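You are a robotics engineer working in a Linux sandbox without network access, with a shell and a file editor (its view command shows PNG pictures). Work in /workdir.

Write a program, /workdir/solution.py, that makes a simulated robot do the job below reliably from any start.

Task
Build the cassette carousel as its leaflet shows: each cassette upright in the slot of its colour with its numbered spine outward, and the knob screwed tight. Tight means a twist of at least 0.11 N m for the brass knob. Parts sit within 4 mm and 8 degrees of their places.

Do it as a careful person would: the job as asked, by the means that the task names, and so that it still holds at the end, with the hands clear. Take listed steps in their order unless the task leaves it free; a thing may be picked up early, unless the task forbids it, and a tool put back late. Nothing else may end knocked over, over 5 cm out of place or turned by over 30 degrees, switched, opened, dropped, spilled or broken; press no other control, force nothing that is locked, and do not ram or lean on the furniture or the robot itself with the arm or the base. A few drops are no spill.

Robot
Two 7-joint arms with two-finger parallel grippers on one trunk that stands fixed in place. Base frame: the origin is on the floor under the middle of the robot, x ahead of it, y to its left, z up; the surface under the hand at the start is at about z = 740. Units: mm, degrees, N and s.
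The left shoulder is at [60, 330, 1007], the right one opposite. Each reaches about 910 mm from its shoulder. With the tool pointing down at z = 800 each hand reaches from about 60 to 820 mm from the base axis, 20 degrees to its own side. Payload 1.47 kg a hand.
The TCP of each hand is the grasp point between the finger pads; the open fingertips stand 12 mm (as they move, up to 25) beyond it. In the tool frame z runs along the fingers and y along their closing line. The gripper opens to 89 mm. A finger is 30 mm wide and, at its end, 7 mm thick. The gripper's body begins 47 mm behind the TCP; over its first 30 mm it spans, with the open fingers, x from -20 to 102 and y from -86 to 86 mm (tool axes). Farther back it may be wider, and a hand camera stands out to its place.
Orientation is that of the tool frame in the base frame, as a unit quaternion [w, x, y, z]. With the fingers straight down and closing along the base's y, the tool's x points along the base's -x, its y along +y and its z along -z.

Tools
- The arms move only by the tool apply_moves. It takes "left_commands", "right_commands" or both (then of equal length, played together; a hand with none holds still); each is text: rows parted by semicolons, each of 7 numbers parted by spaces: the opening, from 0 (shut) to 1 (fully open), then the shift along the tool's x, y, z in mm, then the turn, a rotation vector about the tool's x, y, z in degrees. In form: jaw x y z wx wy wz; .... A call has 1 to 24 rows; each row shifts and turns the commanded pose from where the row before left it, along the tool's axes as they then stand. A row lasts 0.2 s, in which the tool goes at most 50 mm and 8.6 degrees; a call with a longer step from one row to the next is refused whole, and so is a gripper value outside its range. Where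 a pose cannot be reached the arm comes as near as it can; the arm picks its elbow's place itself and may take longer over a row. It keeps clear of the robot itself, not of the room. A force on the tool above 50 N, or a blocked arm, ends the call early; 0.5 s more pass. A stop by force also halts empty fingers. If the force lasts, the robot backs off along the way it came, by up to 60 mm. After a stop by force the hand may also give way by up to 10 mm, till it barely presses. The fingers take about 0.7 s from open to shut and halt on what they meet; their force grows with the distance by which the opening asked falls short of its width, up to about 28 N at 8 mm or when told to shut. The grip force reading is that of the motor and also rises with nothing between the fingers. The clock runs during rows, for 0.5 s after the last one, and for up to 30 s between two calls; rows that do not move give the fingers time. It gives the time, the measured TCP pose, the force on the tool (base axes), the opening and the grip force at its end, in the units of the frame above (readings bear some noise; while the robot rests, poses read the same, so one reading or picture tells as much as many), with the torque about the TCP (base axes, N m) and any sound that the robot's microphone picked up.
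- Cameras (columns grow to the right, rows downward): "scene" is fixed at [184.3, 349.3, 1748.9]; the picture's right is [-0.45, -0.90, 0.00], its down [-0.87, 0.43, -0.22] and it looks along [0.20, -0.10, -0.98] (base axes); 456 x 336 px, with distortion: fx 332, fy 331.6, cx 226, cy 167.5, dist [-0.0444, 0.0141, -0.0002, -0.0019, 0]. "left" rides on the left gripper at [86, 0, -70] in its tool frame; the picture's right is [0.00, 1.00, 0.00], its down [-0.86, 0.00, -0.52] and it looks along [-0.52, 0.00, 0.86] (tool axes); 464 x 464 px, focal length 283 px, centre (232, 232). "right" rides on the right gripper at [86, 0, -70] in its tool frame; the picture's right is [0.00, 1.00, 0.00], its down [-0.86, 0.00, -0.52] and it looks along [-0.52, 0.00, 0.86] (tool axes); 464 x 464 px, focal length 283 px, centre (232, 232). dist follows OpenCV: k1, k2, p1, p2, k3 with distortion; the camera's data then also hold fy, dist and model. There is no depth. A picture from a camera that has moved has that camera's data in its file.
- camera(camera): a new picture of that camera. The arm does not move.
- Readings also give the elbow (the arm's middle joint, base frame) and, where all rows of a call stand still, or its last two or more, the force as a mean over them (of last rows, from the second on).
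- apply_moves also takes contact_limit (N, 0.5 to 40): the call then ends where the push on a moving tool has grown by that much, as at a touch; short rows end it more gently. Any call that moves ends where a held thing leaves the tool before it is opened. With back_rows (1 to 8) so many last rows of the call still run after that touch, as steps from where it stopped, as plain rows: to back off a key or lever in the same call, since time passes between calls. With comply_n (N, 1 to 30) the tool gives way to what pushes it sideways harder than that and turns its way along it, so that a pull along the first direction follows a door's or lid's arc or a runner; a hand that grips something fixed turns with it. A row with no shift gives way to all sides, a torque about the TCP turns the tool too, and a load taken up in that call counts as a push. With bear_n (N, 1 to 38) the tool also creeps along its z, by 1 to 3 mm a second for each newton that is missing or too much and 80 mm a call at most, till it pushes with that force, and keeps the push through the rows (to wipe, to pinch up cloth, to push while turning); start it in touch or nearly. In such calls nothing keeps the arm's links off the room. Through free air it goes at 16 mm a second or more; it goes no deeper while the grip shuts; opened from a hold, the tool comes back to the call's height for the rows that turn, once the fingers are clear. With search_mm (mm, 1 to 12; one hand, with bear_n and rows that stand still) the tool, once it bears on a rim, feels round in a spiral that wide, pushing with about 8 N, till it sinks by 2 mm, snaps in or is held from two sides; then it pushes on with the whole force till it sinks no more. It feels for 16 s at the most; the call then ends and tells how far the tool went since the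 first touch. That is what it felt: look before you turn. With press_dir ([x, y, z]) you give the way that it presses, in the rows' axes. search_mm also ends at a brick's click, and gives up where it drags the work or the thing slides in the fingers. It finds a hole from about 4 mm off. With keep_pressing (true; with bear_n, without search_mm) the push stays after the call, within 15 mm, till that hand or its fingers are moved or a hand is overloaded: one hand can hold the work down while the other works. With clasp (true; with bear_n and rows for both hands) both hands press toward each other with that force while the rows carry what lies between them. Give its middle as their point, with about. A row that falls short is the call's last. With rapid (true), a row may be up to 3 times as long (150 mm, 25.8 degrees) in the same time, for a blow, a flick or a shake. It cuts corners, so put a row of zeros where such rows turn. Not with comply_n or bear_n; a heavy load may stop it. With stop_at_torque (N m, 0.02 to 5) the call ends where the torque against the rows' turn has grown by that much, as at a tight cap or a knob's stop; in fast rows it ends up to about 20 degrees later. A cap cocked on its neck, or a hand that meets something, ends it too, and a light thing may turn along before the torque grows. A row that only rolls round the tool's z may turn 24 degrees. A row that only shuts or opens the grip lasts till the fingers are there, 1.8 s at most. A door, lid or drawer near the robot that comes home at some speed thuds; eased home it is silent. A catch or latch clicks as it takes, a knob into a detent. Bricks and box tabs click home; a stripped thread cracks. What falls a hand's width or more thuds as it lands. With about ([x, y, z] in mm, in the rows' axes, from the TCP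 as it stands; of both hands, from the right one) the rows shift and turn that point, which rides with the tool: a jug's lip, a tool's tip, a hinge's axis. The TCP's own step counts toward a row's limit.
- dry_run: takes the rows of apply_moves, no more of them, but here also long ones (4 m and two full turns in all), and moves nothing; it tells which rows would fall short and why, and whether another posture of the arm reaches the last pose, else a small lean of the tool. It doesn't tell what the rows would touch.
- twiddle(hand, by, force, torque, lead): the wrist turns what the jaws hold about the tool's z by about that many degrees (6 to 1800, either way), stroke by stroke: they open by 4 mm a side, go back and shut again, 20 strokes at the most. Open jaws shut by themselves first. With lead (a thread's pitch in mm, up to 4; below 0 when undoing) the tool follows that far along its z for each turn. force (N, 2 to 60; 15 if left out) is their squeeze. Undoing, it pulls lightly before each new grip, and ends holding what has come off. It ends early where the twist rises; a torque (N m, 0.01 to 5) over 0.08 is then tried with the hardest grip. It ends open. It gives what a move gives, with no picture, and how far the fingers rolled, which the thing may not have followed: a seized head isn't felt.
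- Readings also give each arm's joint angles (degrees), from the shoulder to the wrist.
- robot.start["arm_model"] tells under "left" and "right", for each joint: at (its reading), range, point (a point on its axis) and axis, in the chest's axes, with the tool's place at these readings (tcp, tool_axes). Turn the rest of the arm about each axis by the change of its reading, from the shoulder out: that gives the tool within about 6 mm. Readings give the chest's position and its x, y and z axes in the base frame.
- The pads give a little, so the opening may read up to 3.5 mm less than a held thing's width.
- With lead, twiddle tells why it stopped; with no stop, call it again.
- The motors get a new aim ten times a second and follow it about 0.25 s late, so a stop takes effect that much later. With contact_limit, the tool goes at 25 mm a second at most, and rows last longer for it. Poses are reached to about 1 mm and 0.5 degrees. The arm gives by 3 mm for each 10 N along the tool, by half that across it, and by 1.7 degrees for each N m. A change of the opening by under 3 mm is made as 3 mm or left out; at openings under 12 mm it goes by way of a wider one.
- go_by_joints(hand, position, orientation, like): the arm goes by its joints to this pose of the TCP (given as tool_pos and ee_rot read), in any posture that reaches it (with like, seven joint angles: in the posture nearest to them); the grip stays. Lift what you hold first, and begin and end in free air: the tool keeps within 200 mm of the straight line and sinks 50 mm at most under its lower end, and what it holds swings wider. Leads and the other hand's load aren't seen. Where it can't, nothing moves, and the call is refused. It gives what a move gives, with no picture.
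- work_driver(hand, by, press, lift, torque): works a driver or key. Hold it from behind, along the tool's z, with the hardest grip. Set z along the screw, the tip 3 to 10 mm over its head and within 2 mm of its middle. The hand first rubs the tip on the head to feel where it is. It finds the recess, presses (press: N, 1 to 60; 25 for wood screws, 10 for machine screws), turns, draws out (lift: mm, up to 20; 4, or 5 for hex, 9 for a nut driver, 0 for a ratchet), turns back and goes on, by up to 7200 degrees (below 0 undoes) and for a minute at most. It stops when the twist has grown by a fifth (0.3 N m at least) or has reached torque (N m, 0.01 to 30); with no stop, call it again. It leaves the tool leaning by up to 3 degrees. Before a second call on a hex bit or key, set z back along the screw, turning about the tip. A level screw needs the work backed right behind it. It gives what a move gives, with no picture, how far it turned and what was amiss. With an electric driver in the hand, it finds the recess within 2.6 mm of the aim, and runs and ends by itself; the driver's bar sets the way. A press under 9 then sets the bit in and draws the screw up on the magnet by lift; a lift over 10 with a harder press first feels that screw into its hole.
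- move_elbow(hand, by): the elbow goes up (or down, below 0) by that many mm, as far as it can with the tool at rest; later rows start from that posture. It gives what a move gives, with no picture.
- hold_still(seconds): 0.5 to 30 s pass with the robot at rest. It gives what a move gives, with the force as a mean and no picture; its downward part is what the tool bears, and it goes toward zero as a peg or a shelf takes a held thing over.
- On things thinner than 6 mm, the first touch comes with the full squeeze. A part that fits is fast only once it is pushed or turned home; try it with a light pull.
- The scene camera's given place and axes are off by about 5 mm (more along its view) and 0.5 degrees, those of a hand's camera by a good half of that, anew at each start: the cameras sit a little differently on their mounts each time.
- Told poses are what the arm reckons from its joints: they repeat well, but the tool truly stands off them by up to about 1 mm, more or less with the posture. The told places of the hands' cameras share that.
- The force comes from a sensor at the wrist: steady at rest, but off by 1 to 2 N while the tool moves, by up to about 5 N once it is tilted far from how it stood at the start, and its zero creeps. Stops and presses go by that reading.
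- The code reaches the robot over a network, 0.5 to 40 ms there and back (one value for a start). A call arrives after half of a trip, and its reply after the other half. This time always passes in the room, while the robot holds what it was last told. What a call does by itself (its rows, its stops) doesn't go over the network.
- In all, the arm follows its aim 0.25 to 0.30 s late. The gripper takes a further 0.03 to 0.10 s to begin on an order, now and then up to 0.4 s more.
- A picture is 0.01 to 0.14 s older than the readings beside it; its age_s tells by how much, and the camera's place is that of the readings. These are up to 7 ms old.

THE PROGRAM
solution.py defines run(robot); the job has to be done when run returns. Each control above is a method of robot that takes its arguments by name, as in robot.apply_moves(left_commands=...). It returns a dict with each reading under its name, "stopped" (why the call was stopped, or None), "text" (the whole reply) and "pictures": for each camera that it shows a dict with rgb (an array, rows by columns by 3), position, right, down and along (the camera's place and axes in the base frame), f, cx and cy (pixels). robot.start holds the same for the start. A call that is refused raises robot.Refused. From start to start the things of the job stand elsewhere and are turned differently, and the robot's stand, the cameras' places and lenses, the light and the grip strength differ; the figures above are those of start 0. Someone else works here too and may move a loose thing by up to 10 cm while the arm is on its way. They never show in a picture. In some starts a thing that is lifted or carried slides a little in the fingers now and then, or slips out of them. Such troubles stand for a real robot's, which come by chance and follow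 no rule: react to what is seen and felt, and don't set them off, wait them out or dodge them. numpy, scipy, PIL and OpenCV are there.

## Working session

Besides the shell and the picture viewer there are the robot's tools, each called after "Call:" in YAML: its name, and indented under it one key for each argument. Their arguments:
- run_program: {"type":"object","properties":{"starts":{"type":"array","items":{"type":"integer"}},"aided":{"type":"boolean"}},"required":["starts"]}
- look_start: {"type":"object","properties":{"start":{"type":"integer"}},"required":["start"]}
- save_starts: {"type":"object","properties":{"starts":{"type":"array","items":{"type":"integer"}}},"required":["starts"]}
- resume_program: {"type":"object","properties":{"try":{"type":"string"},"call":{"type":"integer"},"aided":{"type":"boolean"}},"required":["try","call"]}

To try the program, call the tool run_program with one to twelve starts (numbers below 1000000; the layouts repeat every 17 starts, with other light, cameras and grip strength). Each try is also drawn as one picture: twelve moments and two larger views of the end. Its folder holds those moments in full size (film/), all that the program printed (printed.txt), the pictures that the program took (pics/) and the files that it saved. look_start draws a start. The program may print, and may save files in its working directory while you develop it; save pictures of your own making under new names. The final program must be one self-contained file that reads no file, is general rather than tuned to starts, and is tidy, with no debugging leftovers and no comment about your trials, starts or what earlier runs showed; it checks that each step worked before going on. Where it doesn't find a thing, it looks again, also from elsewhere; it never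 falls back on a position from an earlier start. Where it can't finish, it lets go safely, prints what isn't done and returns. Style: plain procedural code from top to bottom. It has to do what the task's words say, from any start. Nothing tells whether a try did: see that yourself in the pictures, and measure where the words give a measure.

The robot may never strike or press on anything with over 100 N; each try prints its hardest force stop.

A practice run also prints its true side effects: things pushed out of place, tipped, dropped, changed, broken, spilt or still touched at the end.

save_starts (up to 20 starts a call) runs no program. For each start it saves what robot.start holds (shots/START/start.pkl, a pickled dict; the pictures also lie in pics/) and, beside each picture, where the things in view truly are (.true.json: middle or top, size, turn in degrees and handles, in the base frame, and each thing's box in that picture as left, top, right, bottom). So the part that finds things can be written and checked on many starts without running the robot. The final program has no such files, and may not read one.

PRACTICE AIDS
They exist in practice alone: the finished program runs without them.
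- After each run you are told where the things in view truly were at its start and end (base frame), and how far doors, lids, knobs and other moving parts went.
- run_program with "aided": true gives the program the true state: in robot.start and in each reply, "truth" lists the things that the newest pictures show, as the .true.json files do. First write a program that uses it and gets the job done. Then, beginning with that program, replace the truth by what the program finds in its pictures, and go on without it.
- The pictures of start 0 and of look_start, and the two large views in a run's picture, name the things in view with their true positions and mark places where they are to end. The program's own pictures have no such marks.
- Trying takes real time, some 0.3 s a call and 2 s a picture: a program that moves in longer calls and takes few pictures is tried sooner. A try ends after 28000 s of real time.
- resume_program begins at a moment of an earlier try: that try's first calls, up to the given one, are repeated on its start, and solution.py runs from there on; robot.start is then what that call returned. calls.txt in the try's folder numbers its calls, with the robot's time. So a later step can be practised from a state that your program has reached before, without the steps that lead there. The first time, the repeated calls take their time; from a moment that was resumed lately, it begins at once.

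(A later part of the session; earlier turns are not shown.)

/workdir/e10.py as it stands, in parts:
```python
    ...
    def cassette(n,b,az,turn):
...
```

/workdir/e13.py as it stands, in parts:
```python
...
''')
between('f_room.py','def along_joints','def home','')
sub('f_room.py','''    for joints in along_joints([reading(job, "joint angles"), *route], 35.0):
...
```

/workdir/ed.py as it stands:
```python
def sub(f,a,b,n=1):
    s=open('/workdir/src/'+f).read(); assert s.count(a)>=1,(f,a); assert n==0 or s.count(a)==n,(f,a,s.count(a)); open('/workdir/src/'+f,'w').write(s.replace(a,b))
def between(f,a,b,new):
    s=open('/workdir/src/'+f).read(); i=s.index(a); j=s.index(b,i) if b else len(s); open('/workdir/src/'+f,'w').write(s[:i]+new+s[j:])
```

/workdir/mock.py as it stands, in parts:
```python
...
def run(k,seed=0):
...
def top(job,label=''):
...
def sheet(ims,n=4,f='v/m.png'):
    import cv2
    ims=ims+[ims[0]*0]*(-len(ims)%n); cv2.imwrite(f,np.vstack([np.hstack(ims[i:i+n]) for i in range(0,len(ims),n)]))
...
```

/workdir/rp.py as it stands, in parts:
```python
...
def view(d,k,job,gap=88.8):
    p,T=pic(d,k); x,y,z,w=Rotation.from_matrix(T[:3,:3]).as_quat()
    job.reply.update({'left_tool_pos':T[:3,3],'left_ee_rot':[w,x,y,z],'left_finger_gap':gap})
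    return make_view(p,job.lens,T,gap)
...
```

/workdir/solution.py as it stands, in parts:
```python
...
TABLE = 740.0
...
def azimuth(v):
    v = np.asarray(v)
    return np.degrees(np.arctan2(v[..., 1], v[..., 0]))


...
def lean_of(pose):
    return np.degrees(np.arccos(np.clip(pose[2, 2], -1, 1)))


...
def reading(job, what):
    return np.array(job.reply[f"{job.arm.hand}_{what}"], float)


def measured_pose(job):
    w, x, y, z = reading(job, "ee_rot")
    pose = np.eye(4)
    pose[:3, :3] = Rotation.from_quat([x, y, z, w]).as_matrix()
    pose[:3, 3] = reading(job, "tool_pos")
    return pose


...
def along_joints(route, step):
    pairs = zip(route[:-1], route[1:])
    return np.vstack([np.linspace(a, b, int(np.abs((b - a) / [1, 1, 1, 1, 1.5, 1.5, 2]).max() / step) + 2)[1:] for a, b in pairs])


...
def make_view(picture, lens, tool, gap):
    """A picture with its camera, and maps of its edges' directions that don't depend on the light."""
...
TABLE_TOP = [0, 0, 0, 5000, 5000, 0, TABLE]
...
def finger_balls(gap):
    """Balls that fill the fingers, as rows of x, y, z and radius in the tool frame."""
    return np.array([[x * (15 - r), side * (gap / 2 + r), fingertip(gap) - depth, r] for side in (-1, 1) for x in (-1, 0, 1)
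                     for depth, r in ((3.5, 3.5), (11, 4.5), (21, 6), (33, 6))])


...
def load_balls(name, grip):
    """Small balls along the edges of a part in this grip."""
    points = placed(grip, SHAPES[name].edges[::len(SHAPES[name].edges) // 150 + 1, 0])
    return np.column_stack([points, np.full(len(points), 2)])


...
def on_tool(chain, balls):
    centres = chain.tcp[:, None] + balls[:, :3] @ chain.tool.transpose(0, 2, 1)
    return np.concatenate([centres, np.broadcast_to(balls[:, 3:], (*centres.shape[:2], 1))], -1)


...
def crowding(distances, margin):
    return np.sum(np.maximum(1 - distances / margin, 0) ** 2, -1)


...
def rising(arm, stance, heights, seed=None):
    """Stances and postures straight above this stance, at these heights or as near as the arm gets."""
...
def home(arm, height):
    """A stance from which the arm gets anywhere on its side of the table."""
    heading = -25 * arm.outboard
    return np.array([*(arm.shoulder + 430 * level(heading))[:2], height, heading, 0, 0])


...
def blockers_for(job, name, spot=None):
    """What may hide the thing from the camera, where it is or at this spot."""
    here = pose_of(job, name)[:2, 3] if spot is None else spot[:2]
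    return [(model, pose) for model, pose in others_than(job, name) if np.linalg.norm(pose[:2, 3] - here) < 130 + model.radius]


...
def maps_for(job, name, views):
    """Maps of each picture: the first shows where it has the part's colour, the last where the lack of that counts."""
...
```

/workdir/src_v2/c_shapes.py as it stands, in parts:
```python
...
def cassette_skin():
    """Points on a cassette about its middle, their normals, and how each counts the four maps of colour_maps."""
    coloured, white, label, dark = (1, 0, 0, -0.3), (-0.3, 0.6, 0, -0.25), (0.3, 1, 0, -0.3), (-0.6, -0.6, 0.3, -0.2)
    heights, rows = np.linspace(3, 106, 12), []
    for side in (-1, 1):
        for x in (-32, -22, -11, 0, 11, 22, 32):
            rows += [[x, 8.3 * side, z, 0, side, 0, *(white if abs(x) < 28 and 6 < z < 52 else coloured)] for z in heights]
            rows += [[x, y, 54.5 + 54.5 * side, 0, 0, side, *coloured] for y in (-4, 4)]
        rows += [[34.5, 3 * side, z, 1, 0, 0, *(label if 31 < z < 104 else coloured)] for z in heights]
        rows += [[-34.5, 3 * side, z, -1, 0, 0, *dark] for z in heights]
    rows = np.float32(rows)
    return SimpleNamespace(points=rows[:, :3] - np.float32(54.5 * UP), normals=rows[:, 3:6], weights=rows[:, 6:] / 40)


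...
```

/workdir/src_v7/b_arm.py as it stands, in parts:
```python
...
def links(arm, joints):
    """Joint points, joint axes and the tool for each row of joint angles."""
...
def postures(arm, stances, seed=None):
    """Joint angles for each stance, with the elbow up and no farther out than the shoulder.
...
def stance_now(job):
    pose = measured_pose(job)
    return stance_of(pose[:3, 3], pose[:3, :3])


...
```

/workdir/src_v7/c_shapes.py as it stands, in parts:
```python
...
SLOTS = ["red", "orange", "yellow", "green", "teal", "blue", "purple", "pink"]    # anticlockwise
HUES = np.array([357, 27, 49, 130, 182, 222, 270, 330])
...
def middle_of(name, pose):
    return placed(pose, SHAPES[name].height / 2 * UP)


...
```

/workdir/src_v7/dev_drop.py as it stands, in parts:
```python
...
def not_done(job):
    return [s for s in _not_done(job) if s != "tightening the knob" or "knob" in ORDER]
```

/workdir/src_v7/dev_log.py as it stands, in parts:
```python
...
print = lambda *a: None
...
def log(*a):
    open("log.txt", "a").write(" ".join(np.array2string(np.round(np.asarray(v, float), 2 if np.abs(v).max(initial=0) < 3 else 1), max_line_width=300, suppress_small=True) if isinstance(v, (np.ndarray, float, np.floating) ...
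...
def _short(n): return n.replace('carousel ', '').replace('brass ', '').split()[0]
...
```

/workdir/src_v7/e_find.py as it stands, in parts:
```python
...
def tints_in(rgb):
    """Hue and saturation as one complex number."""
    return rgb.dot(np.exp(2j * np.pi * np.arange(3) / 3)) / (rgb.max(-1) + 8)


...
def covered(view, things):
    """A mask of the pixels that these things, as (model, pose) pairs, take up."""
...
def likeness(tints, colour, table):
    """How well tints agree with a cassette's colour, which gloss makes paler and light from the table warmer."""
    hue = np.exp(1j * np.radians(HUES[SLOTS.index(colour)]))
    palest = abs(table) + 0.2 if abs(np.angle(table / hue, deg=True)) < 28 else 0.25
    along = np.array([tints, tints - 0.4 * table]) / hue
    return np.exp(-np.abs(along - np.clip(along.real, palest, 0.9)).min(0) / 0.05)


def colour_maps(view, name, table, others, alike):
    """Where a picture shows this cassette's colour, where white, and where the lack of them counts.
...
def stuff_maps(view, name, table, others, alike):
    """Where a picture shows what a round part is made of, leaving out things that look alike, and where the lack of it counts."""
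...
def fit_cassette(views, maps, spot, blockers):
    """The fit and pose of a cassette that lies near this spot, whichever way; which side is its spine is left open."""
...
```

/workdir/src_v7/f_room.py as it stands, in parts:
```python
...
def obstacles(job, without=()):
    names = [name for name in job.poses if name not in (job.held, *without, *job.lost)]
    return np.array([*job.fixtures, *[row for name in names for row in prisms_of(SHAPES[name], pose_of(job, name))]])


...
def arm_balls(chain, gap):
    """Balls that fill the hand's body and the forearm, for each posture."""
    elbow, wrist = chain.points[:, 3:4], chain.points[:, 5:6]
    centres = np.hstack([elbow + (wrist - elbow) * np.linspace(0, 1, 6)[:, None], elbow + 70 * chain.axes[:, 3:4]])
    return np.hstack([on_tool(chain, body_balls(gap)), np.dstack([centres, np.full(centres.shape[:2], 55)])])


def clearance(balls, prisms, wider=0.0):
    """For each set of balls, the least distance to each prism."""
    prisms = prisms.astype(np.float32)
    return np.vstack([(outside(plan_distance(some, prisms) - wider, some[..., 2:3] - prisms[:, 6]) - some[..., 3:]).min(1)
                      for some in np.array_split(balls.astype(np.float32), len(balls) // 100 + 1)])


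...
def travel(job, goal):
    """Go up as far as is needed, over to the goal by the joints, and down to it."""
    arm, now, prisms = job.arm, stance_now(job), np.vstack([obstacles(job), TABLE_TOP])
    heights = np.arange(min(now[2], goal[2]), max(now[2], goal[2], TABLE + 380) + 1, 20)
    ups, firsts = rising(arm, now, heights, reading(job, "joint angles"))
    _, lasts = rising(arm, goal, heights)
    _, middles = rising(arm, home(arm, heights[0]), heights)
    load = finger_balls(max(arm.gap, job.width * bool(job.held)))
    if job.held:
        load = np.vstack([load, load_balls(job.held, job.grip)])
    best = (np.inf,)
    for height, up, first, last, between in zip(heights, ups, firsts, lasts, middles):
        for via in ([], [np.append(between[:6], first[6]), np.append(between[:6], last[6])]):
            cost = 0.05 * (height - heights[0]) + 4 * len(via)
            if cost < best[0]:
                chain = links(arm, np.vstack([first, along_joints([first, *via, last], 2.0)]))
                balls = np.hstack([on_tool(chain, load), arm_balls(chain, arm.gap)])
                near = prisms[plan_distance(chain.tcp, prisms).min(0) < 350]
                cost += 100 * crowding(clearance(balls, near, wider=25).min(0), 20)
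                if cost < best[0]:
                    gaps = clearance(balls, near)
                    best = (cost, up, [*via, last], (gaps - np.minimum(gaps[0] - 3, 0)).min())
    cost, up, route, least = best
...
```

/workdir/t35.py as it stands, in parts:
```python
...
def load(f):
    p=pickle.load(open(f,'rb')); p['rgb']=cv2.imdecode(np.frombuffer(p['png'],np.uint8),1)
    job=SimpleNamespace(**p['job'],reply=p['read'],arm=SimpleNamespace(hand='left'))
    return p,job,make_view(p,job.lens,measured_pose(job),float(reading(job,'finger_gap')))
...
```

```bash
cd /workdir && cat src/e_find.py
```

```text
# ---------------------------------------------------------------- finding the parts

def grid(low, high, step, z=TABLE):
    x, y = np.meshgrid(np.arange(low[0], high[0], step), np.arange(low[1], high[1], step))
    return np.column_stack([x.ravel(), y.ravel(), np.full(x.size, z)])


def colours_at(view, points):
    """The colour at each point; not a number where the picture doesn't show it."""
    pixels = project(view, points)[:, None]
    return np.where(sample(view.sharp, pixels)[:, 0, 2:] > 0.9, sample(view.rgb, pixels)[:, 0], np.nan)


def tints_in(rgb):
    """Hue and saturation as one complex number."""
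    return rgb.dot(np.exp(2j * np.pi * np.arange(3) / 3)) / (rgb.max(-1) + 8)


def tint_at(views, points):
    """The tint at each point, as the median of the pictures that show it."""
    rgb = np.ma.masked_invalid([colours_at(view, points) for view in views])
    turned = tints_in(rgb)
    return (np.ma.median(turned.real, 0) + 1j * np.ma.median(turned.imag, 0)).filled(0)


def tint_of(views, pose, low, high):
    """The tint of a patch of a thing, given by two of its corners."""
    patch = np.random.default_rng(0).uniform(low, high, (30, 3))
    return tint_at(views, placed(pose, patch)).mean()


def candidates(model, views, spots, poses, count, blockers=()):
    """The best few places for the model among the spots, each refined, as (fit, pose), best first."""
    fits, found = scan(model, views, spots, poses), []
    while len(found) < count and fits.max(initial=0) > 0.1:
        spot, k = np.unravel_index(fits.argmax(), fits.shape)
        pose = pose_at(spots[spot]) @ poses[k]
        near = [view for view in views if in_view(view, spots[spot], 100)]
        found.append(refine(model, pose, near, [3, 3, 0, 0, 0, 4 * (len(poses) > 1)], blockers=blockers))
        fits[np.linalg.norm(spots - spots[spot], axis=1) < 25] = 0
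    return sorted(found, key=lambda pair: -pair[0])


def with_red_ahead(pose, views, lift=0.0, filled=()):
    """A pose on the platter's axis, turned by whole slots so that its x runs along the red one, if enough colours are in view."""
    tints = [[tint_of(views, pose @ pose_at(lift * UP, 45 * k), (50, -6, z), (95, 6, z)) for k in range(8)] for z in (12, 114)]
    seen = np.array([[tints[colour in filled][(k + i) % 8] for i, colour in enumerate(SLOTS)] for k in range(8)])
    agree = np.sum(np.abs(seen) * np.exp(-(wrap(np.angle(seen, deg=True) - HUES) / 25) ** 2), axis=1)
    agree[0] += 0.7
    return spun(pose, 45 * np.argmax(agree))


def turned_to_fit(model, pose, views, blockers=(), lift=0.0, filled=()):
    """The fit and pose of something with the platter's slots on it, once its axis is known."""
    turns = [pose_at(-pose[:3, 3]) @ spun(pose, yaw) for yaw in range(0, 45, 2)]
    best = turns[scan(model, views, pose[None, :3, 3], turns).argmax()]
    fit, pose = refine(model, pose_at(pose[:3, 3]) @ best, views, [2, 2, 0, 0, 0, 2], pose[:3, :3], blockers)
    return fit, with_red_ahead(pose, views, lift, filled)


def lettering(views, pose, blockers):
    """How much lettering each good picture of a cassette's narrow side on +x shows: over 1 on the spine, under 0.5 on the back."""
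    strip = placed(pose, [[34.5, y, z] for z in range(63, 103, 3) for y in range(-2, 3)])
    amounts = []
    for view in views:
        light = np.log(colours_at(view, strip).max(-1) + 6).reshape(-1, 5).mean(1)
        facing = unit(view.position - strip[35]) @ pose[:3, 0] > 0.3
        if facing and np.isfinite(light).all() and not behind(strip, view.position, blockers).any():
            amounts.append(5 * np.abs(np.diff(light, 2)).mean())
    return np.array(amounts)


def spine_ahead(views, pose, blockers):
    """Above zero as far as the pictures show a cassette's spine on its +x, below zero as far as they show its back there."""
    ahead, astern = (np.clip(lettering(views, side, blockers) - 0.6, -0.4, 1).sum() for side in (pose, spun(pose, 180)))
    return ahead - astern


def find_rack(views, spots):
    """The rack by the tops of its cassettes; gives its pose, and the pose of each colour."""
    tints = tint_at(views, spots + 113 * UP)
    vivid = np.abs(tints - np.median(tints.real) - 1j * np.median(tints.imag)) > 0.25
    nearest = np.abs(wrap(np.angle(tints, deg=True)[:, None] - HUES)).argmin(1)
    variety = sum(np.minimum(KDTree(spots[vivid & (nearest == k)]).query_ball_point(spots, 100, return_length=True), 25) for k in range(8))
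    spots = spots[variety >= 0.8 * variety.max()]
    for _, rack in candidates(RACK_TOPS, views, spots, [pose_at([0, 0, 0], yaw) for yaw in range(0, 180, 4)], 3):
        places = [rack @ pose_at(place) for place in RACK_PLACES]
        spines = sum(spine_ahead(views, place, [(CASSETTE, other) for other in places if other is not place]) for place in places)
        places = [spun(place, 180 * (spines < 0)) for place in places]
        tints = np.array([tint_of(views, place, (-28, -5, 109), (28, 5, 109)) for place in places])
        off = np.abs(wrap(np.degrees(np.angle(tints))[:, None] - HUES))
        which, colours = linear_sum_assignment(off ** 2)
        log("rack", len(spots), off[which, colours], "spines", spines)
        if off[which, colours].max() < 25:
            return rack, {SLOTS[k]: places[i] for i, k in zip(which, colours)}
    return None, {}


def covered(view, things):
    """A mask of the pixels that these things, as (model, pose) pairs, take up."""
    mask = np.zeros(view.rgb.shape[:2], np.uint8)
    for model, pose in things:
        for piece in model.pieces:
            pixels = np.clip(project(view, placed(pose, piece.corners)), -2000, 2000)
            cv2.fillConvexPoly(mask, cv2.convexHull(pixels.round().astype(np.int32)), 1)
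    return cv2.dilate(mask, np.ones((5, 5), np.uint8))


def likeness(tints, colour, table):
    """How well tints agree with a cassette's colour, which gloss makes paler and light from the table warmer."""
    hue = np.exp(1j * np.radians(HUES[SLOTS.index(colour)]))
    palest = abs(table) + 0.2 if abs(np.angle(table / hue, deg=True)) < 28 else 0.25
    along = np.array([tints, tints - 0.4 * table]) / hue
    return np.exp(-np.abs(along - np.clip(along.real, palest, 0.9)).min(0) / 0.05)


def colour_maps(view, name, table, others, alike):
    """Where a picture shows this cassette's colour, where white, and where the lack of them counts.

    Other things or glare may hide the cassette. Alike holds, for each colour, the things
    that have it, or None if one of them may be anywhere.
    """
    tints, light = tints_in(view.rgb), view.rgb.max(-1) / np.median(view.rgb.max(-1))
    own, grey, wood = likeness(tints, name, table), *(np.exp(-np.abs(tints - share * table) / 0.05) for share in (0.3, 1))
    rivals = sum(likeness(tints, colour, table) * (1 if things is None else 3 * covered(view, things)) for colour, things in alike.items())
    whole = own + grey + wood + rivals + 0.03
    maps = np.dstack([own / whole, grey / whole * np.clip(3 * light - 1.8, 0, 1), 1 - 0.5 * covered(view, others)])
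    maps[view.rgb.max(-1) > 246, 1:] *= [0, 0.1]
    return np.float32(maps * view.sharp[..., 2:])


def stuff_maps(view, name, table, others, alike):
    """Where a picture shows what a round part is made of, leaving out things that look alike, and where the lack of it counts."""
    tints, likenesses = tints_in(view.rgb) * abs(table) / table, []
    for hue, palest, deepest in (STUFF[name], (0, 0.3 * abs(table), 1.25 * abs(table))):
        along = tints / np.exp(1j * np.radians(hue))
        likenesses.append(np.exp(-np.abs(along - np.clip(along.real, palest, deepest)) / 0.03))
    own = cv2.medianBlur(np.float32(likenesses[0] / (sum(likenesses) + 0.1)), 5) * (1 - 0.9 * covered(view, alike))
    return np.float32(np.dstack([own, 1 - 0.5 * covered(view, others)]) * view.sharp[..., 2:])


def skin_fits(views, maps, middles, turns):
    """How well the colours of a cassette fit the pictures, for each of these middles and turns."""
    middles, turns = np.float32(middles), np.float32(turns.as_matrix())
    points = middles[:, None] + SKIN.points @ turns.transpose(0, 2, 1)
    total = np.zeros(len(middles))
    for view, colours in zip(views, maps):
        facing = np.einsum("ni,nij->nj", unit(np.float32(view.position) - middles), turns) @ SKIN.normals.T
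        total += np.einsum("np,npc,pc->n", np.maximum(facing - 0.15, 0) ** 0.7, sample(colours, project(view, points)), SKIN.weights)
    return total / len(views) - 0.02 * np.maximum(TABLE - points[..., 2].min(1), 0)


def guess_by_colour(views, maps, spot, random):
    """A pose near this spot in which a cassette's colours fit the pictures."""
    flips = Rotation.from_euler("x", 180 * (np.arange(600)[:, None] >= 520), degrees=True)
    middles, turns = spot + 18 * random.standard_normal((1500, 3)), Rotation.random(1500, random)
    for spread in np.geomspace(12, 1.5, 16):
        parents = np.argsort(-skin_fits(views, maps, middles, turns))[np.arange(600) % 40]
        jolts = spread * random.standard_normal((600, 6)) * (np.arange(600) >= 40)[:, None]
        middles = middles[parents] + 0.6 * jolts[:, :3]
        turns = turns[parents] * Rotation.from_rotvec(jolts[:, 3:], degrees=True) * flips
    return pose_at(middles[0], *turns[0].as_euler("ZYX", degrees=True)) @ pose_at(-54.5 * UP)


def fit_cassette(views, maps, spot, blockers):
    """The fit and pose of a cassette that lies near this spot, whichever way; which side is its spine is left open."""
    random, found = np.random.default_rng(0), []
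    maps = [cv2.GaussianBlur(colours, (0, 0), 2) for colours in maps]
    rests = [pose_at(z * UP, yaw, pitch, roll) @ pose_at(-54.5 * UP)
             for z, pitch, roll in ((56, 0, 0), (36, 90, 0), (8.3, 0, 90)) for yaw in range(0, 180, 6)]
    guesses = [pose for _, pose in candidates(CASSETTE, views, grid(spot[:2] - 50, spot[:2] + 50, 3), rests, 3, blockers)]
    for pose in guesses + [guess_by_colour(views, maps, spot, random) for _ in range(6)]:
        for spread in ([3, 3, 3, 3, 3, 3], [1, 1, 1, 1, 1, 1]):
            fit, pose = refine(CASSETTE, pose, views, spread, blockers=blockers)
        ends = np.array([pose, pose @ pose_at(109 * UP, roll=180)])
        colours = skin_fits(views, maps, [placed(end, 54.5 * UP) for end in ends], Rotation.from_matrix(ends[:, :3, :3]))
        found.append((fit + colours.max(), fit * (colours.max() > 0.04), ends[np.argmax(colours)]))
        log("    skin", fit, colours, placed(pose, 54.5 * UP), lean_of(found[-1][2]))
    return max(found, key=lambda triple: triple[0])[1:]


def lying(model, leans, step):
    """Poses of a round part with these leans, toward every side, its middle over the origin and its lowest point at zero."""
    poses = []
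    for lean in leans:
        pose = pose_at([0, 0, 0], 0, lean) @ pose_at(-model.height / 2 * UP)
        pose = pose_at(-placed(pose, model.corners)[:, 2].min() * UP) @ pose
        poses += [pose_at([0, 0, 0], yaw) @ pose for yaw in range(0, 360 if lean % 180 else 1, step)]
    return poses


def stuff_share(model, pose, views, maps):
    """How much of what a round part in this pose would take up of the pictures has its colour."""
    seen = np.ones(2)
    for view, colours in zip(views, maps):
        seen += colours[cv2.erode(covered(view, [(model, pose)]), np.ones((5, 5), np.uint8)) > 0].sum(0)
    return min(seen[0] / seen[1], 1)


def fit_round(model, leans, views, maps, middles, blockers):
    """The fit and pose of a round part whose middle is near one of these, whichever way; standing on the table is the likeliest."""
    around = np.vstack([grid(middle[:2] - 12, middle[:2] + 13, 3, middle[2]) for middle in middles])
    found = [(fit + 0.08, fit, pose) for fit, pose in candidates(model, views, around * [1, 1, 0] + TABLE * UP, [np.eye(4)], 2, blockers)]
    for lean in leans:
        poses = lying(model, [lean], 12)
        spots = np.vstack([around + (z - placed(poses[0], model.height / 2 * UP)[2]) * UP for z in range(-15, 16, 3)])
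        spots = np.unique(np.maximum(spots, [-np.inf, -np.inf, TABLE]), axis=0)
        fits = scan(model, views, spots, poses)
        place, k = np.unravel_index(fits.argmax(), fits.shape)
        pose = pose_at(spots[place]) @ poses[k]
        for spread in ([2, 2, 2, 6, 6, 0], [1, 1, 1, 2, 2, 0]):
            fit, pose = refine(model, pose, views, spread, pose[:3, :3], blockers)
        found.append((fit + 0.06 * stands(pose) - 0.1 * max(TABLE - 1.5 - placed(pose, model.corners)[:, 2].min(), 0), fit, pose))
    shares = np.array([stuff_share(model, pose, views, maps) for _, _, pose in found])
    log("    round", [(round(fit, 2), round(lean_of(pose)), round(float(share), 2)) for (_, fit, pose), share in zip(found, shares)])
    best = np.argmax([worth for worth, _, _ in found] + 0.3 * shares + (shares > 0.15))
    return (found[best][1] + 0.3 * shares[best] - 0.1) * (shares[best] > 0.15), found[best][2]
```

```bash
cd /workdir && ./mk.sh dev_log.py; cat > pm2.py <<'E'
import sys,pickle,cv2,numpy as np
d,nc,z=sys.argv[1],int(sys.argv[2]),float(sys.argv[3]); ims=[]
for k in sys.argv[4:]:
    p=pickle.load(open(f'runs/{d}/p{int(k):03d}.pkl','rb')); im=cv2.imdecode(np.frombuffer(p['png'],np.uint8),1)[:,:,::-1].copy()
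    im=cv2.resize(im,None,fx=z,fy=z); cv2.putText(im,k,(3,18),0,.6,(0,255,255),2); ims.append(im)
ims+=[ims[0]*0]*(-len(ims)%nc); cv2.imwrite('v/m.png',np.vstack([np.hstack(ims[i:i+nc]) for i in range(0,len(ims),nc)]))
E
grep -nE "^  pic (3[1-9]|10[6-9]) |skin" runs/047_start8/log.txt | sed -n '1,12p' | cut -c1-120;  grep -A12 "^  pic 109 " runs/047_start8/log.txt | cut -c1-120; python3 pm2.py 047_start8 3 0.9 31 32 33 107 108 109; sed -n 103,132p src/c_shapes.py; grep -n "^HUES" src/c_shapes.py
```

```text
177:  pic 31 call 270 yellow [576.0, 214.0, 770.0] y-53.0 t104 z[740.0, 800.0]
179:  pic 32 call 275 yellow [576.0, 214.0, 770.0] y-53.0 t104 z[740.0, 800.0]
181:  pic 33 call 280 yellow [576.0, 214.0, 770.0] y-53.0 t104 z[740.0, 800.0]
182:    skin 0.26 [-0.14 -0.18] [567.2 209.3 747.1] 91.5
183:    skin 0.21 [-0.08 -0.07] [582.3 233.6 794.3] 178.7
184:    skin 0.14 [-0.08 -0.08] [605.1 152.5 776.1] 88.4
185:    skin 0.11 [ 0.03 -0.05] [610.8 220.6 773.1] 85.3
186:    skin 0.18 [ 0.09 -0.15] [627.9 215.3 778.4] 60.2
187:    skin 0.49 [ 0.07 -0.18] [622.2 214.2 782.8] 73.5
188:    skin 0.29 [ 0.07 -0.14] [627.4 212.  783.8] 69.4
189:    skin 0.19 [ 0.09 -0.15] [626.5 214.8 778.6] 64.
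190:    skin 0.23 [ 0.08 -0.13] [626.1 212.5 784.5] 56.8
  pic 109 call 723
    skin 1.41 [ 0.03 -0.03] [521.7 307.6 756.4] 99.1
    skin 0.58 [-0.12 -0.11] [471.4 302.5 776.7] 89.5
    skin 0.55 [-0.13 -0.13] [471.4 338.1 776.5] 90.
    skin 0.11 [-0.02 -0.05] [525.4 311.8 778. ] 97.6
    skin 0.24 [ 0.01 -0.02] [528.2 307.3 778.3] 90.7
    skin 0.08 [ 0.01 -0.02] [521.5 310.3 775.5] 89.5
    skin 0.27 [ 0.01 -0.02] [525.7 306.1 773.5] 89.9
    skin 0.25 [ 0.01 -0.02] [528.2 307.3 778.4] 90.7
    skin 0.09 [ 0.01 -0.02] [524.2 309.4 778.4] 93.4
  examined pink 0. [521.7 307.6 756.4] lean 99.1 x [-0.98  0.21 -0.  ]
TROUBLE the pink can't be found
  travel [ 492.2  355.5 1015.3  119.9   -0.     0.2] to [ 449.6  148.4 1080.   -25.     0.     0. ] up 1015.3 via 0 cost
def cassette_skin():
    """Points on a cassette about its middle, their normals, and how each counts the three maps of colour_maps."""
    coloured, white, rows = (1, 0, -0.3), (-0.3, 0.6, -0.25), []
    for side in (-1, 1):
        for x in (-32, -22, -11, 0, 11, 22, 32):
            rows += [[x, 8.3 * side, z, 0, side, 0, *(white if abs(x) < 28 and 6 < z < 52 else coloured)] for z in np.linspace(3, 106, 12)]
            rows += [[x, y, 54.5 + 54.5 * side, 0, 0, side, *coloured] for y in (-4, 4)]
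    rows = np.float32(rows)
    return SimpleNamespace(points=rows[:, :3] - np.float32(54.5 * UP), normals=rows[:, 3:6], weights=rows[:, 6:] / 40)


SKIN = cassette_skin()


def shape_of(job, name):
    """A part's shape; the foot's takes in what has been put on its spindle."""
    if name != "foot":
        return SHAPES[name]
    return shape(*[moved_piece(piece, SEATS[part]) for part in ["foot", *job.built[1:]] if part not in SLOTS
                   for piece in SHAPES[part].pieces])


def middle_of(name, pose):
    return placed(pose, SHAPES[name].height / 2 * UP)


def pose_of(job, name):
    if name == job.held:
        return measured_pose(job) @ job.grip
    return job.poses["foot"] @ SEATS[name] if name in job.built else job.poses[name]
55:HUES = np.array([357, 27, 49, 130, 182, 222, 270, 330])
```

View /workdir/v/m.png

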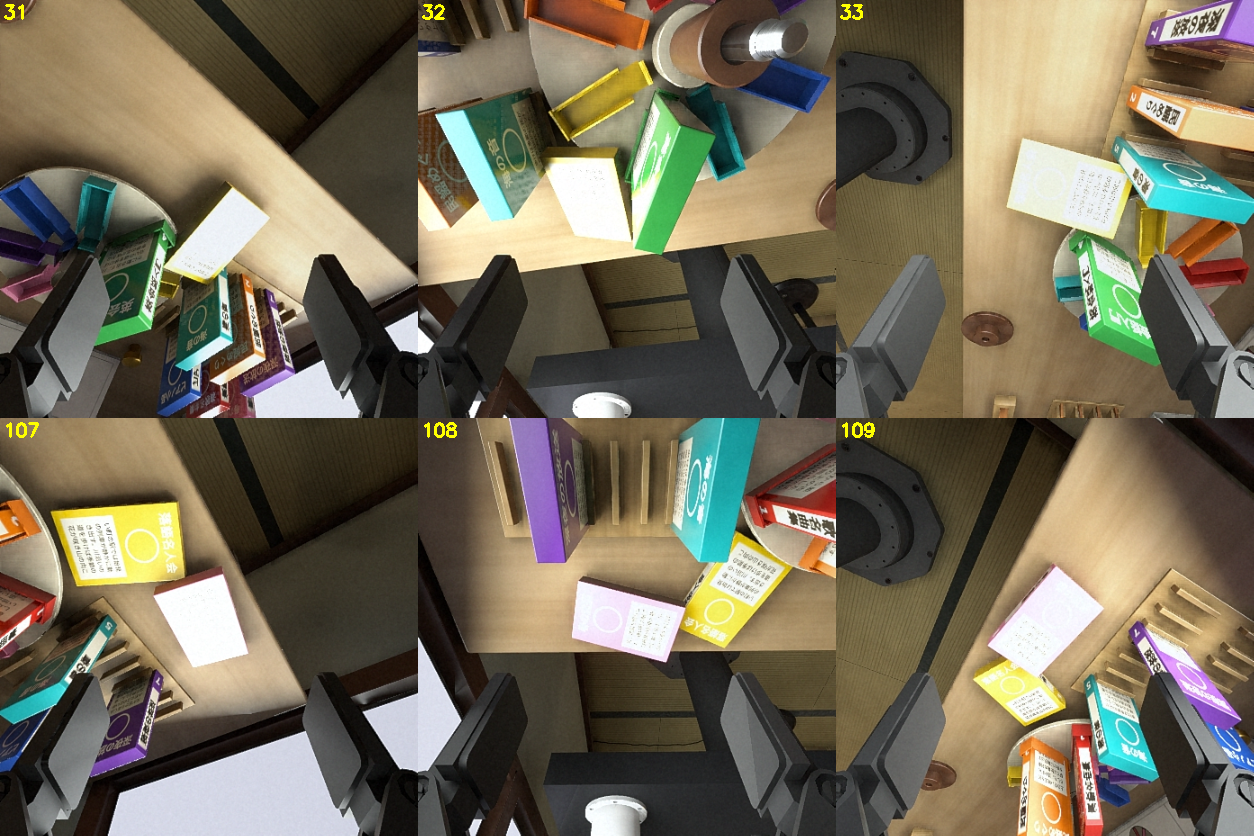

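```bash
cd /workdir && cp solution.py old_sol.py && python3 - <<'E'
from ed import *
between('e_find.py','def colour_maps(','def stuff_maps(','''def colour_maps(view, name, table, others, alike):
    """Where a picture shows this cassette's colour, where white, where glare that may hide its colour, and where the lack of them counts.

    Other things may hide the cassette. Alike holds, for each colour, the things that have it, or None if one of them may be anywhere.
    """
    tints, light = tints_in(view.rgb), view.rgb.max(-1) / np.median(view.rgb.max(-1))
    own, grey, wood = likeness(tints, name, table), *(np.exp(-np.abs(tints - share * table) / 0.05) for share in (0.3, 1))
    rivals = sum(likeness(tints, colour, table) * (1 if things is None else 3 * covered(view, things)) for colour, things in alike.items())
    whole, bare = own + grey + wood + rivals + 0.03, 1 - covered(view, others)
    hint = tints / np.exp(1j * np.radians(HUES[SLOTS.index(name)]))
    pale, blank = np.clip(15 * (hint.real - np.abs(hint.imag)), 0, 1), bare * np.clip(2 - 10 * np.abs(tints), 0, 1)
    plain = np.dstack([own / whole, grey / whole * np.clip(3 * light - 1.8, 0, 1), 0 * light, 0.5 + 0.5 * bare])
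    glaring = np.dstack([own / whole, 0.35 * blank * (1 - pale), blank * (0.35 + 0.65 * pale), 0 * light + 0.1])
    return np.float32(np.where(view.rgb.max(-1, keepdims=True) > 242, glaring, plain) * view.sharp[..., 2:])


''')
sub('c_shapes.py','how each counts the three maps of','how each counts the four maps of')
sub('c_shapes.py','(1, 0, -0.3), (-0.3, 0.6, -0.25)','(1, 0, 0.6, -0.3), (-0.3, 0.6, 0, -0.25)')
E
./mk.sh dev_log.py; cat > t43.py <<'E'
import sys,importlib,builtins,glob,pickle,re,cv2,numpy as np
from types import SimpleNamespace
from ds import tpose
S=importlib.import_module(sys.argv[1]); S.log=lambda *a:None
def load(f):
    p=pickle.load(open(f,'rb')); p['rgb']=cv2.imdecode(np.frombuffer(p['png'],np.uint8),1)
    job=SimpleNamespace(**p['job'],reply=p['read'],arm=SimpleNamespace(hand='left'))
    return p,job,S.make_view(p,job.lens,S.measured_pose(job),float(S.reading(job,'finger_gap')))
cases=[]
for f in sorted(glob.glob('runs/0*/log.txt'),reverse=True):
    if f<'runs/026': continue
    pics=[];tri=None
    for l in open(f):
        w=l.split()
        if not w: continue
        if w[0]=='pic': pics.append(int(w[1]))
        elif w[0]=='skin' and tri is None: tri=pics[-3:]
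        elif w[0]=='examined':
            if tri and w[1] in S.SLOTS: cases.append((f[:-8],tri,w[1]))
            tri=None
out={}
for d,tri,name in cases[int(sys.argv[2]):int(sys.argv[3])]:
    try: L=[load(f'{d}/p{k:03d}.pkl') for k in tri]
    except Exception as e: continue
    job=L[-1][1]; views=[l[2] for l in L]
    if not hasattr(job,'table_tint'): continue
    M=[np.eye(3)-np.outer(v.axes[2],v.axes[2]) for v in views]; spot=np.linalg.solve(sum(M),sum(m@v.position for m,v in zip(M,views)))
    t=[a for l in L for a in l[0]['truth'] or [] if S._short(a['name'])==name]
    fit,pose=S.fit_cassette(views,S.maps_for(job,name,views),spot,S.blockers_for(job,name,spot))
    c=np.array(t[0]['centre']) if t else np.zeros(3)
    print(d[5:],tri[0],name,'spot',round(np.linalg.norm(spot-c)),'fit',round(fit,2),'err',round(np.linalg.norm(S.middle_of(name,pose)-c)),'lean',round(S.lean_of(pose)),t[0]['tilt'] if t else -1,'az',round(S.azimuth(pose[:3,2])),flush=True)
E
(OMP_NUM_THREADS=1 timeout 570 python3 t43.py old_sol 0 400 > v/a.txt &  OMP_NUM_THREADS=1 timeout 570 python3 t43.py solution 0 400 > v/b.txt; wait); wc -l v/a.txt v/b.txt
cat > cmp43.py <<'E'
A,B=[{tuple(l.split()[:2]):l.split() for l in open(f)} for f in('v/a.txt','v/b.txt')]
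def k(w): return 'none' if float(w[6])<.75 else 'ok' if int(w[8])<6 else 'FALSE'
n=0
for c in A:
    if c in B:
        a,b=A[c],B[c]; n+=k(b)=='ok'
        flip=k(a)==k(b)=='ok' and (abs(int(a[10])-int(b[10]))>5 or 20<int(a[10])<160 and abs((int(a[13])-int(b[13])+180)%360-180)>20)
        if k(a)!=k(b) or flip or k(b)=='FALSE' or k(b)=='none' and int(b[4])<60: print(' '.join(a),k(a),'->',' '.join(b[5:]),k(b),'FLIP'*flip)
print(n)
E
python3 cmp43.py
```

```text
  125 v/a.txt
  120 v/b.txt
  245 total
047_start8 31 yellow spot 34 fit 0.35 err 49 lean 74 104 az -2 none -> fit 1.38 err 1 lean 104 104 az 178 ok 
047_start8 34 yellow spot 58 fit 0.0 err 89 lean 180 104 az 103 none -> fit 1.34 err 1 lean 104 104 az 178 ok 
047_start8 37 yellow spot 36 fit 0.5 err 47 lean 74 104 az -1 none -> fit 1.32 err 1 lean 104 104 az 178 ok 
047_start8 40 yellow spot 47 fit 0.0 err 89 lean 180 104 az -104 none -> fit 1.28 err 1 lean 104 104 az 178 ok 
047_start8 52 yellow spot 69 fit 0.0 err 89 lean 180 104 az 81 none -> fit 1.27 err 1 lean 104 104 az 178 ok 
047_start8 55 yellow spot 32 fit 0.4 err 45 lean 87 104 az -6 none -> fit 1.38 err 1 lean 104 104 az 178 ok 
047_start8 107 pink spot 9 fit 0.0 err 1 lean 99 99 az 78 none -> fit 1.41 err 1 lean 99 99 az 78 ok 
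047_start8 122 pink spot 27 fit 0.0 err 1 lean 99 99 az 78 none -> fit 1.31 err 1 lean 99 99 az 78 ok 
101
```

```bash
cd /workdir && (OMP_NUM_THREADS=1 timeout 480 python3 t43.py old_sol 120 400 > v/a.txt &  OMP_NUM_THREADS=1 timeout 480 python3 t43.py solution 120 400 > v/b.txt; wait); wc -l v/a.txt v/b.txt; python3 cmp43.py; for k in 4 15; do OMP_NUM_THREADS=1 python3 mock.py 12 $k >/dev/null; grep -B7 -A6 -m1 "TROUBLE" v/mock.txt | cut -c1-200; echo; done
```

```text
  112 v/a.txt
  108 v/b.txt
  220 total
038_start6 110 blue spot 59 fit 0.49 err 36 lean 2 0 az 26 none -> fit 0.49 err 36 lean 2 0 az 26 none 
031_start26 100 pink spot 2 fit 0.0 err 2 lean 0 0 az -147 none -> fit 1.34 err 2 lean 0 0 az -137 ok 
031_start21 31 green spot 48 fit 0.0 err 87 lean 0 88 az 55 none -> fit 0.0 err 87 lean 0 88 az 55 none 
031_start21 40 green spot 51 fit 0.7 err 1 lean 88 88 az 108 none -> fit 0.7 err 1 lean 88 88 az 108 none 
88
foot [587. 112. 740.] spare -11.4 reach 570.7
    then blue 23.7 [539.  -73.1 792.5  20.  -20.    0. ] 16.6 lean 0 tilt 70.0 tried 1
  regrasp blue -43.7 [774.8 142.4 785.9 -10.4  10.    0. ] 16.6 lean 90 tilt 10.0 tried 1
  travel [650.1 131.3 930.2 197.   -0.   -0. ] to [774.8 142.4 884.9 -10.4  10.    0. ] up 944.9 via 0 cost 3.0 least 35.2
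  picked blue [774.8 142.4 785.9 -10.4  10.    0. ] gap 16.6
    then blue 30.5 [496.9 -71.6 779.4 -20.   60.   -0. ] 16.6 lean 0 tilt -30.0 tried 1
  travel [774.8 142.4 830.9 -10.4  10.    0. ] to [549.5 -90.7 861.3 340.   10.    0. ] up 930.9 via 0 cost 139.3 least -0.2
TROUBLE there is no free way for the hand
    then blue 30.5 [496.9 -71.6 779.4 -20.   60.   -0. ] 16.6 lean 0 tilt -30.0 tried 1
  travel [774.8 142.4 830.9 -10.4  10.    0. ] to [549.5 -90.7 861.3 340.   10.    0. ] up 930.9 via 0 cost 139.3 least -0.2
TROUBLE there is no free way for the hand
    then blue 30.5 [496.9 -71.6 779.4 -20.   60.   -0. ] 16.6 lean 0 tilt -30.0 tried 1
  travel [774.8 142.4 830.9 -10.4  10.    0. ] to [549.5 -90.7 861.3 340.   10.    0. ] up 930.9 via 0 cost 139.3 least -0.2
TROUBLE there is no free way for the hand

WARN reach [485. 138. 771. -40.  40.  -0.] [  20.   16.    5.  137. -217.   14.  203.] -50
WARN reach [485. 138. 765. -40.  40.  -0.] [  25.   17.    0.  137. -217.   16.  204.] -50
WARN reach [485. 138. 765. -40.  40.  -0.] [  25.   17.    0.  137. -217.   16.  204.] -50
  picked orange [485.1 137.9 764.9 -39.7  40.    0. ] gap 69.0
WARN reach [485. 138. 810. -40.  40.  -0.] [  27.    9.    0.  139. -228.   11.  218.] -61
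    then orange 2.3 [473.8 181.5 763.8  80.  -10.    0. ] 69 lean 0 tilt 80.0 tried 1
  travel [485.1 137.9 809.9 -39.7  40.   -0. ] to [467.1 143.4 840.3  80.   40.    0. ] up 809.9 via 0 cost 1687.3 least -8.5
TROUBLE there is no free way for the hand
    then orange 2.3 [473.8 181.5 763.8  80.  -10.    0. ] 69 lean 0 tilt 80.0 tried 1
  travel [485.1 137.9 809.9 -39.7  40.   -0. ] to [467.1 143.4 840.3  80.   40.    0. ] up 809.9 via 0 cost 1687.3 least -8.5
TROUBLE there is no free way for the hand
    then orange 2.3 [473.8 181.5 763.8  80.  -10.    0. ] 69 lean 0 tilt 80.0 tried 1
  travel [485.1 137.9 809.9 -39.7  40.   -0. ] to [467.1 143.4 840.3  80.   40.    0. ] up 809.9 via 0 cost 1687.3 least -8.5
TROUBLE there is no free way for the hand
```

```bash
cd /workdir && python3 - <<'E'
from ed import *
sub('f_room.py','''        for via in ([], [np.append(between[:6], first[6]), np.append(between[:6], last[6])]):
            cost = 0.05 * (height - heights[0]) + 4 * len(via)
''','''        by_home, reared = [np.append(between[:6], end[6]) for end in (first, last)], [end - 14 * np.eye(7)[1] for end in (first, last)]
        for detour, via in ((0, []), (8, by_home), (60, reared), (70, [reared[0], *by_home, reared[1]])):
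            cost = 0.05 * (height - heights[0]) + detour
''')
sub('f_room.py','"""Go up as far as is needed, over to the goal by the joints, and down to it."""','"""Go up as far as is needed, over to the goal by the joints, and down to it. If the hand can\'t rise enough, the whole arm rears."""')
E
./mk.sh dev_log.py; (OMP_NUM_THREADS=1 timeout 575 sh -c 'python3 mock.py 12 4 15 1 3 6 7 10 11; python3 mock.py 14' > v/a.txt &  OMP_NUM_THREADS=1 timeout 575 python3 mock.py 13 > v/b.txt; wait); cat v/a.txt v/b.txt | sed "s/'WARN J7 1..'//; s/turns.*//; s/'WARN reach[^']*'/R/g" | cut -c1-190
```

```text
4 12 calls 480 27s least -0.2 via 2 ['TROUBLE there is no free way for the hand'] DONE ['blue', 'teal',  
15 12 calls 293 19s least -10.1 via 8 [R, R, R] DONE ['orange', 'red', 
1 12 calls 1098 54s least 12.0 via 14 ['WARN dragged green', ] DONE [] 
3 12 calls 866 32s least 19.4 via 0 [] DONE [] 
6 12 calls 837 31s least 19.6 via 0 [] DONE [] 
7 12 calls 812 29s least 20.0 via 0 [] DONE [] 
10 12 calls 670 19s least 18.9 via 0 [] DONE [] 
11 12 calls 834 33s least 19.2 via 0 ['WARN dragged green', ] DONE [] 
0 14 calls 850 34s least 4.4 via 1 [R, R, R] DONE [] 
1 14 calls 1022 43s least 3.0 via 7 ['WARN dragged blue', R, R] DONE [] 
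2 14 calls 820 32s least 7.2 via 9 [] DONE [] 
3 14 calls 775 26s least 19.9 via 0 [] DONE [] 
4 14 calls 865 37s least 11.3 via 4 [] DONE [] 
0 13 calls 790 28s least 6.2 via 1 [] DONE [] 
1 13 calls 441 28s least 17.3 via 1 ["TROUBLE the hand can't get at the red"] DONE ['red', 'pink', ' 
2 13 calls 791 31s least 13.6 via 3 [] DONE [] 
3 13 calls 869 30s least 19.2 via 2 ['WARN dragged blue', ] DONE [] 
4 13 calls 92 15s least 13.6 via 2 ["TROUBLE the hand can't get at the bearing"] DONE ['bearing', 'pres 
5 13 calls 907 44s least 13.6 via 7 [] DONE [] 
6 13 calls 897 33s least 19.1 via 1 [] DONE [] 
7 13 calls 818 32s least 5.3 via 2 [] DONE [] 
8 13 calls 406 19s least 19.9 via 0 ["TROUBLE the hand can't get at the pink"] DONE ['pink', 'purple' 
9 13 calls 826 31s least 18.2 via 1 [] DONE [] 
10 13 calls 780 32s least 13.4 via 2 [] DONE [] 
11 13 calls 904 37s least 18.6 via 3 ['WARN dragged blue', ] DONE [] 
12 13 calls 954 41s least 18.6 via 5 [] DONE [] 
13 13 calls 903 35s least 19.7 via 3 ['WARN dragged yellow', ] DONE [] 
14 13 calls 765 27s least 3.0 via 0 [R, R, R] DONE [] 
15 13 calls 897 36s least 13.6 via 2 ['WARN dragged blue', ] DONE [] 
16 13 calls 958 40s least 19.4 via 2 [] DONE [] 
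```

```bash
cd /workdir && cat > t44.py <<'E'
import mock,sys,numpy as np
S=mock.S; ims=[]
for seed,k in ((12,4),(12,15),(13,1),(13,4),(13,8)):
    tv=getattr(S,'_tv',S.travel); S._tv=tv; goals=[]
    def travel(job,goal):
        try: tv(job,goal)
        except S.Trouble:
            if not goals:
                goals.append(goal); print('now',np.round(S.stance_now(job)),np.round(S.reading(job,'joint angles')),'goal',np.round(goal),np.round(S.postures(job.arm,goal[None])[0]))
                pr=np.vstack([S.obstacles(job),S.TABLE_TOP])
                for nm,q in (('now',S.reading(job,'joint angles')),('goal',S.postures(job.arm,goal[None])[0][0])):
                    ch=S.links(job.arm,q[None]); g=S.clearance(S.arm_balls(ch,job.arm.gap),pr)[0]; print(nm,g.min(),np.round(pr[g.argmin()]))
            raise
    S.travel=travel
    j=mock.run(k,seed); ims.append(mock.top(j,f'{k} {S.not_done(j)[0]}'))
mock.sheet(ims,3)
E
OMP_NUM_THREADS=1 python3 t44.py | cut -c1-200
```

```text
4 12 calls 480 28s least -0.2 via 2 ['TROUBLE there is no free way for the hand'] DONE ['blue', 'teal',  turns [] re cro:0>0.0/0 col:-30>60.0/0 blu:10>10.0/90
15 12 calls 293 20s least -10.1 via 8 ['WARN reach [485. 138. 833. -40.  40.  -0.] [ -59.   31.   68.  138. -131.    4.   88.] -8', 'WARN reach [485. 138. 793. -40.  40.  -0.] [ -13.   16.   37.  135.
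1 13 calls 441 27s least 17.3 via 1 ["TROUBLE the hand can't get at the red"] DONE ['red', 'pink', ' turns ['-60', '-60'] re col:30>30.0/0 cro:0>0.0/0 bea:-30>-300.0/-180
4 13 calls 92 14s least 13.6 via 2 ["TROUBLE the hand can't get at the bearing"] DONE ['bearing', 'pres turns [] re cro:0>0.0/0
8 13 calls 406 20s least 19.9 via 0 ["TROUBLE the hand can't get at the pink"] DONE ['pink', 'purple' turns ['60', '60'] re col:-30>60.0/0
```

View /workdir/v/m.png

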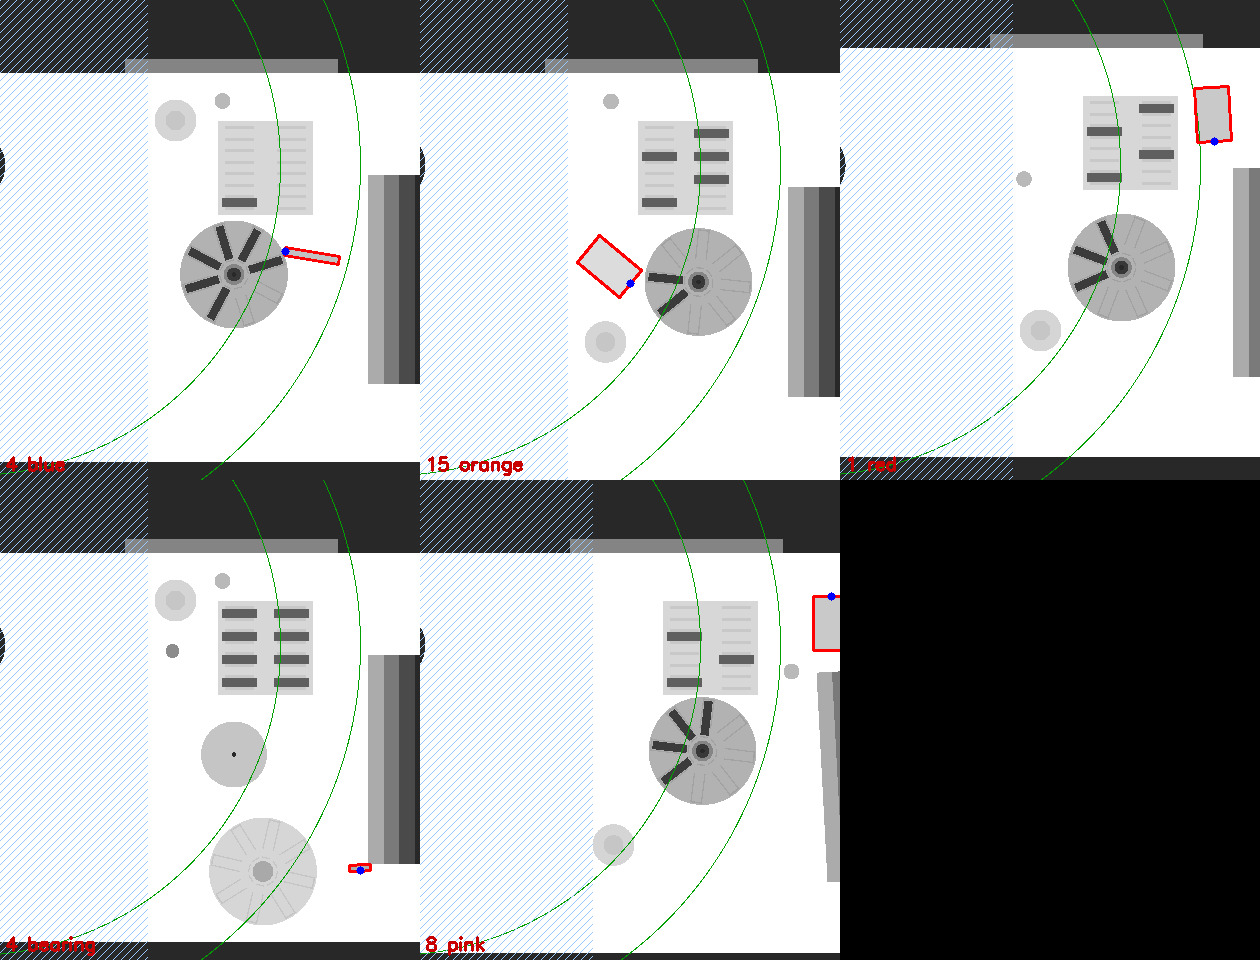

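```bash
cd /workdir && sed -i 's/((12,4),(12,15),(13,1),(13,4),(13,8))/((12,4),(12,15))/; s/^S=mock.S; ims=\[\]/S=mock.S; ims=[]; import functools,pickle; print=functools.partial(print,file=sys.stderr)/' t44.py && sed -i 's/^            raise$/                pickle.dump(({k:v for k,v in vars(job).items() if k!="robot"},goal),open(f"v\/nf{k}.pkl","wb"))\n            raise/' t44.py && OMP_NUM_THREADS=1 python3 t44.py >/dev/null; python3 - <<'E'
import pickle,numpy as np,builtins
from solution import *
print=builtins.print
for k in (4,15):
    j,goal=pickle.load(open(f'v/nf{k}.pkl','rb')); job=SimpleNamespace(**j)
    arm, now, prisms = job.arm, stance_now(job), np.vstack([obstacles(job), TABLE_TOP])
    heights=np.array([900,1000,1120.]); heights = np.arange(min(now[2], goal[2]), TABLE + 381, 20)
    ups, firsts = rising(arm, now, heights, reading(job, "joint angles")); ds, lasts = rising(arm, goal, heights); _, middles = rising(arm, home(arm, heights[0]), heights)
    print(k,ups[-1].round(),ds[-1].round(),firsts[-1].round(),lasts[-1].round())
    load=np.vstack([finger_balls(job.width),load_balls(job.held,job.grip)])
    first,last,between=firsts[-1],lasts[-1],middles[-1]
    by_home, reared = [np.append(between[:6], end[6]) for end in (first, last)], [end - 14 * np.eye(7)[1] for end in (first, last)]
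    for via in ([],by_home,reared,[reared[0], *by_home, reared[1]]):
        chain = links(arm, np.vstack([first, along_joints([first, *via, last], 2.0)]))
        balls = np.hstack([on_tool(chain, load), arm_balls(chain, arm.gap)]); g=clearance(balls,prisms); e=g-np.minimum(g[0]-3,0); i,p=np.unravel_index(e.argmin(),e.shape)
        print(len(via),round(100*crowding(clearance(balls, prisms, wider=25).min(0), 20)),e.min().round(1),i,len(g),prisms[p].round(),chain.tcp[i].round())
E
```

```text
4 [775. 142. 931. -10.  10.   0.] [ 549.  -91. 1111.  340.   10.    0.] [15. 56.  0. 41. -1. 73.  5.] [42. 32.  0. 52. -4. 87. 22.]
0 132 6.7 0 15 [650. 131.  17.  35.   8.   0. 886.] [775. 142. 931.]
2 132 6.7 0 65 [650. 131.  17.  35.   8.   0. 886.] [775. 142. 931.]
2 132 6.7 0 31 [650. 131.  17.  35.   8.   0. 886.] [775. 142. 931.]
4 132 6.7 0 79 [650. 131.  17.  35.   8.   0. 886.] [775. 142. 931.]
15 [485. 138. 810. -40.  40.  -0.] [ 467.  143. 1110.   80.   40.    0.] [  27.    9.    0.  139. -228.   11.  218.] [ 43.   8.   0.  90. -34. 105. 121.]
0 1724 -7.6 9 66 [625.  55.  39.  35.   8.   0. 886.] [541.  49. 889.]
2 2095 -8.9 5 118 [610. 104.  84.   8.  35.   0. 886.] [509. 108. 842.]
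2 1358 -10.1 5 82 [610. 104.  84.   8.  35.   0. 886.] [507. 127. 883.]
4 1358 -10.1 5 134 [610. 104.  84.   8.  35.   0. 886.] [507. 127. 883.]now [775. 142. 831. -10.  10.   0.] [15. 58.  0. 55. -1. 58.  5.] goal [549. -91. 861. 340.  10.   0.] [[42. 33. -0. 91. -5. 46. 25.]]
now 30.971432 [650. 131.  17.  35.   8.   0. 886.]
goal 60.448708 [556.  54.  62.  35.   8.   0. 886.]
now [485. 138. 810. -40.  40.  -0.] [  27.    9.    0.  139. -228.   11.  218.] goal [467. 143. 840.  80.  40.   0.] [[ 40.  21.   0. 115. -36.  71. 141.]]
now 64.48308 [610. 104.  84.   8.  35.   0. 886.]
goal 62.39229 [610. 104.  84.   8.  35.   0. 886.]
```

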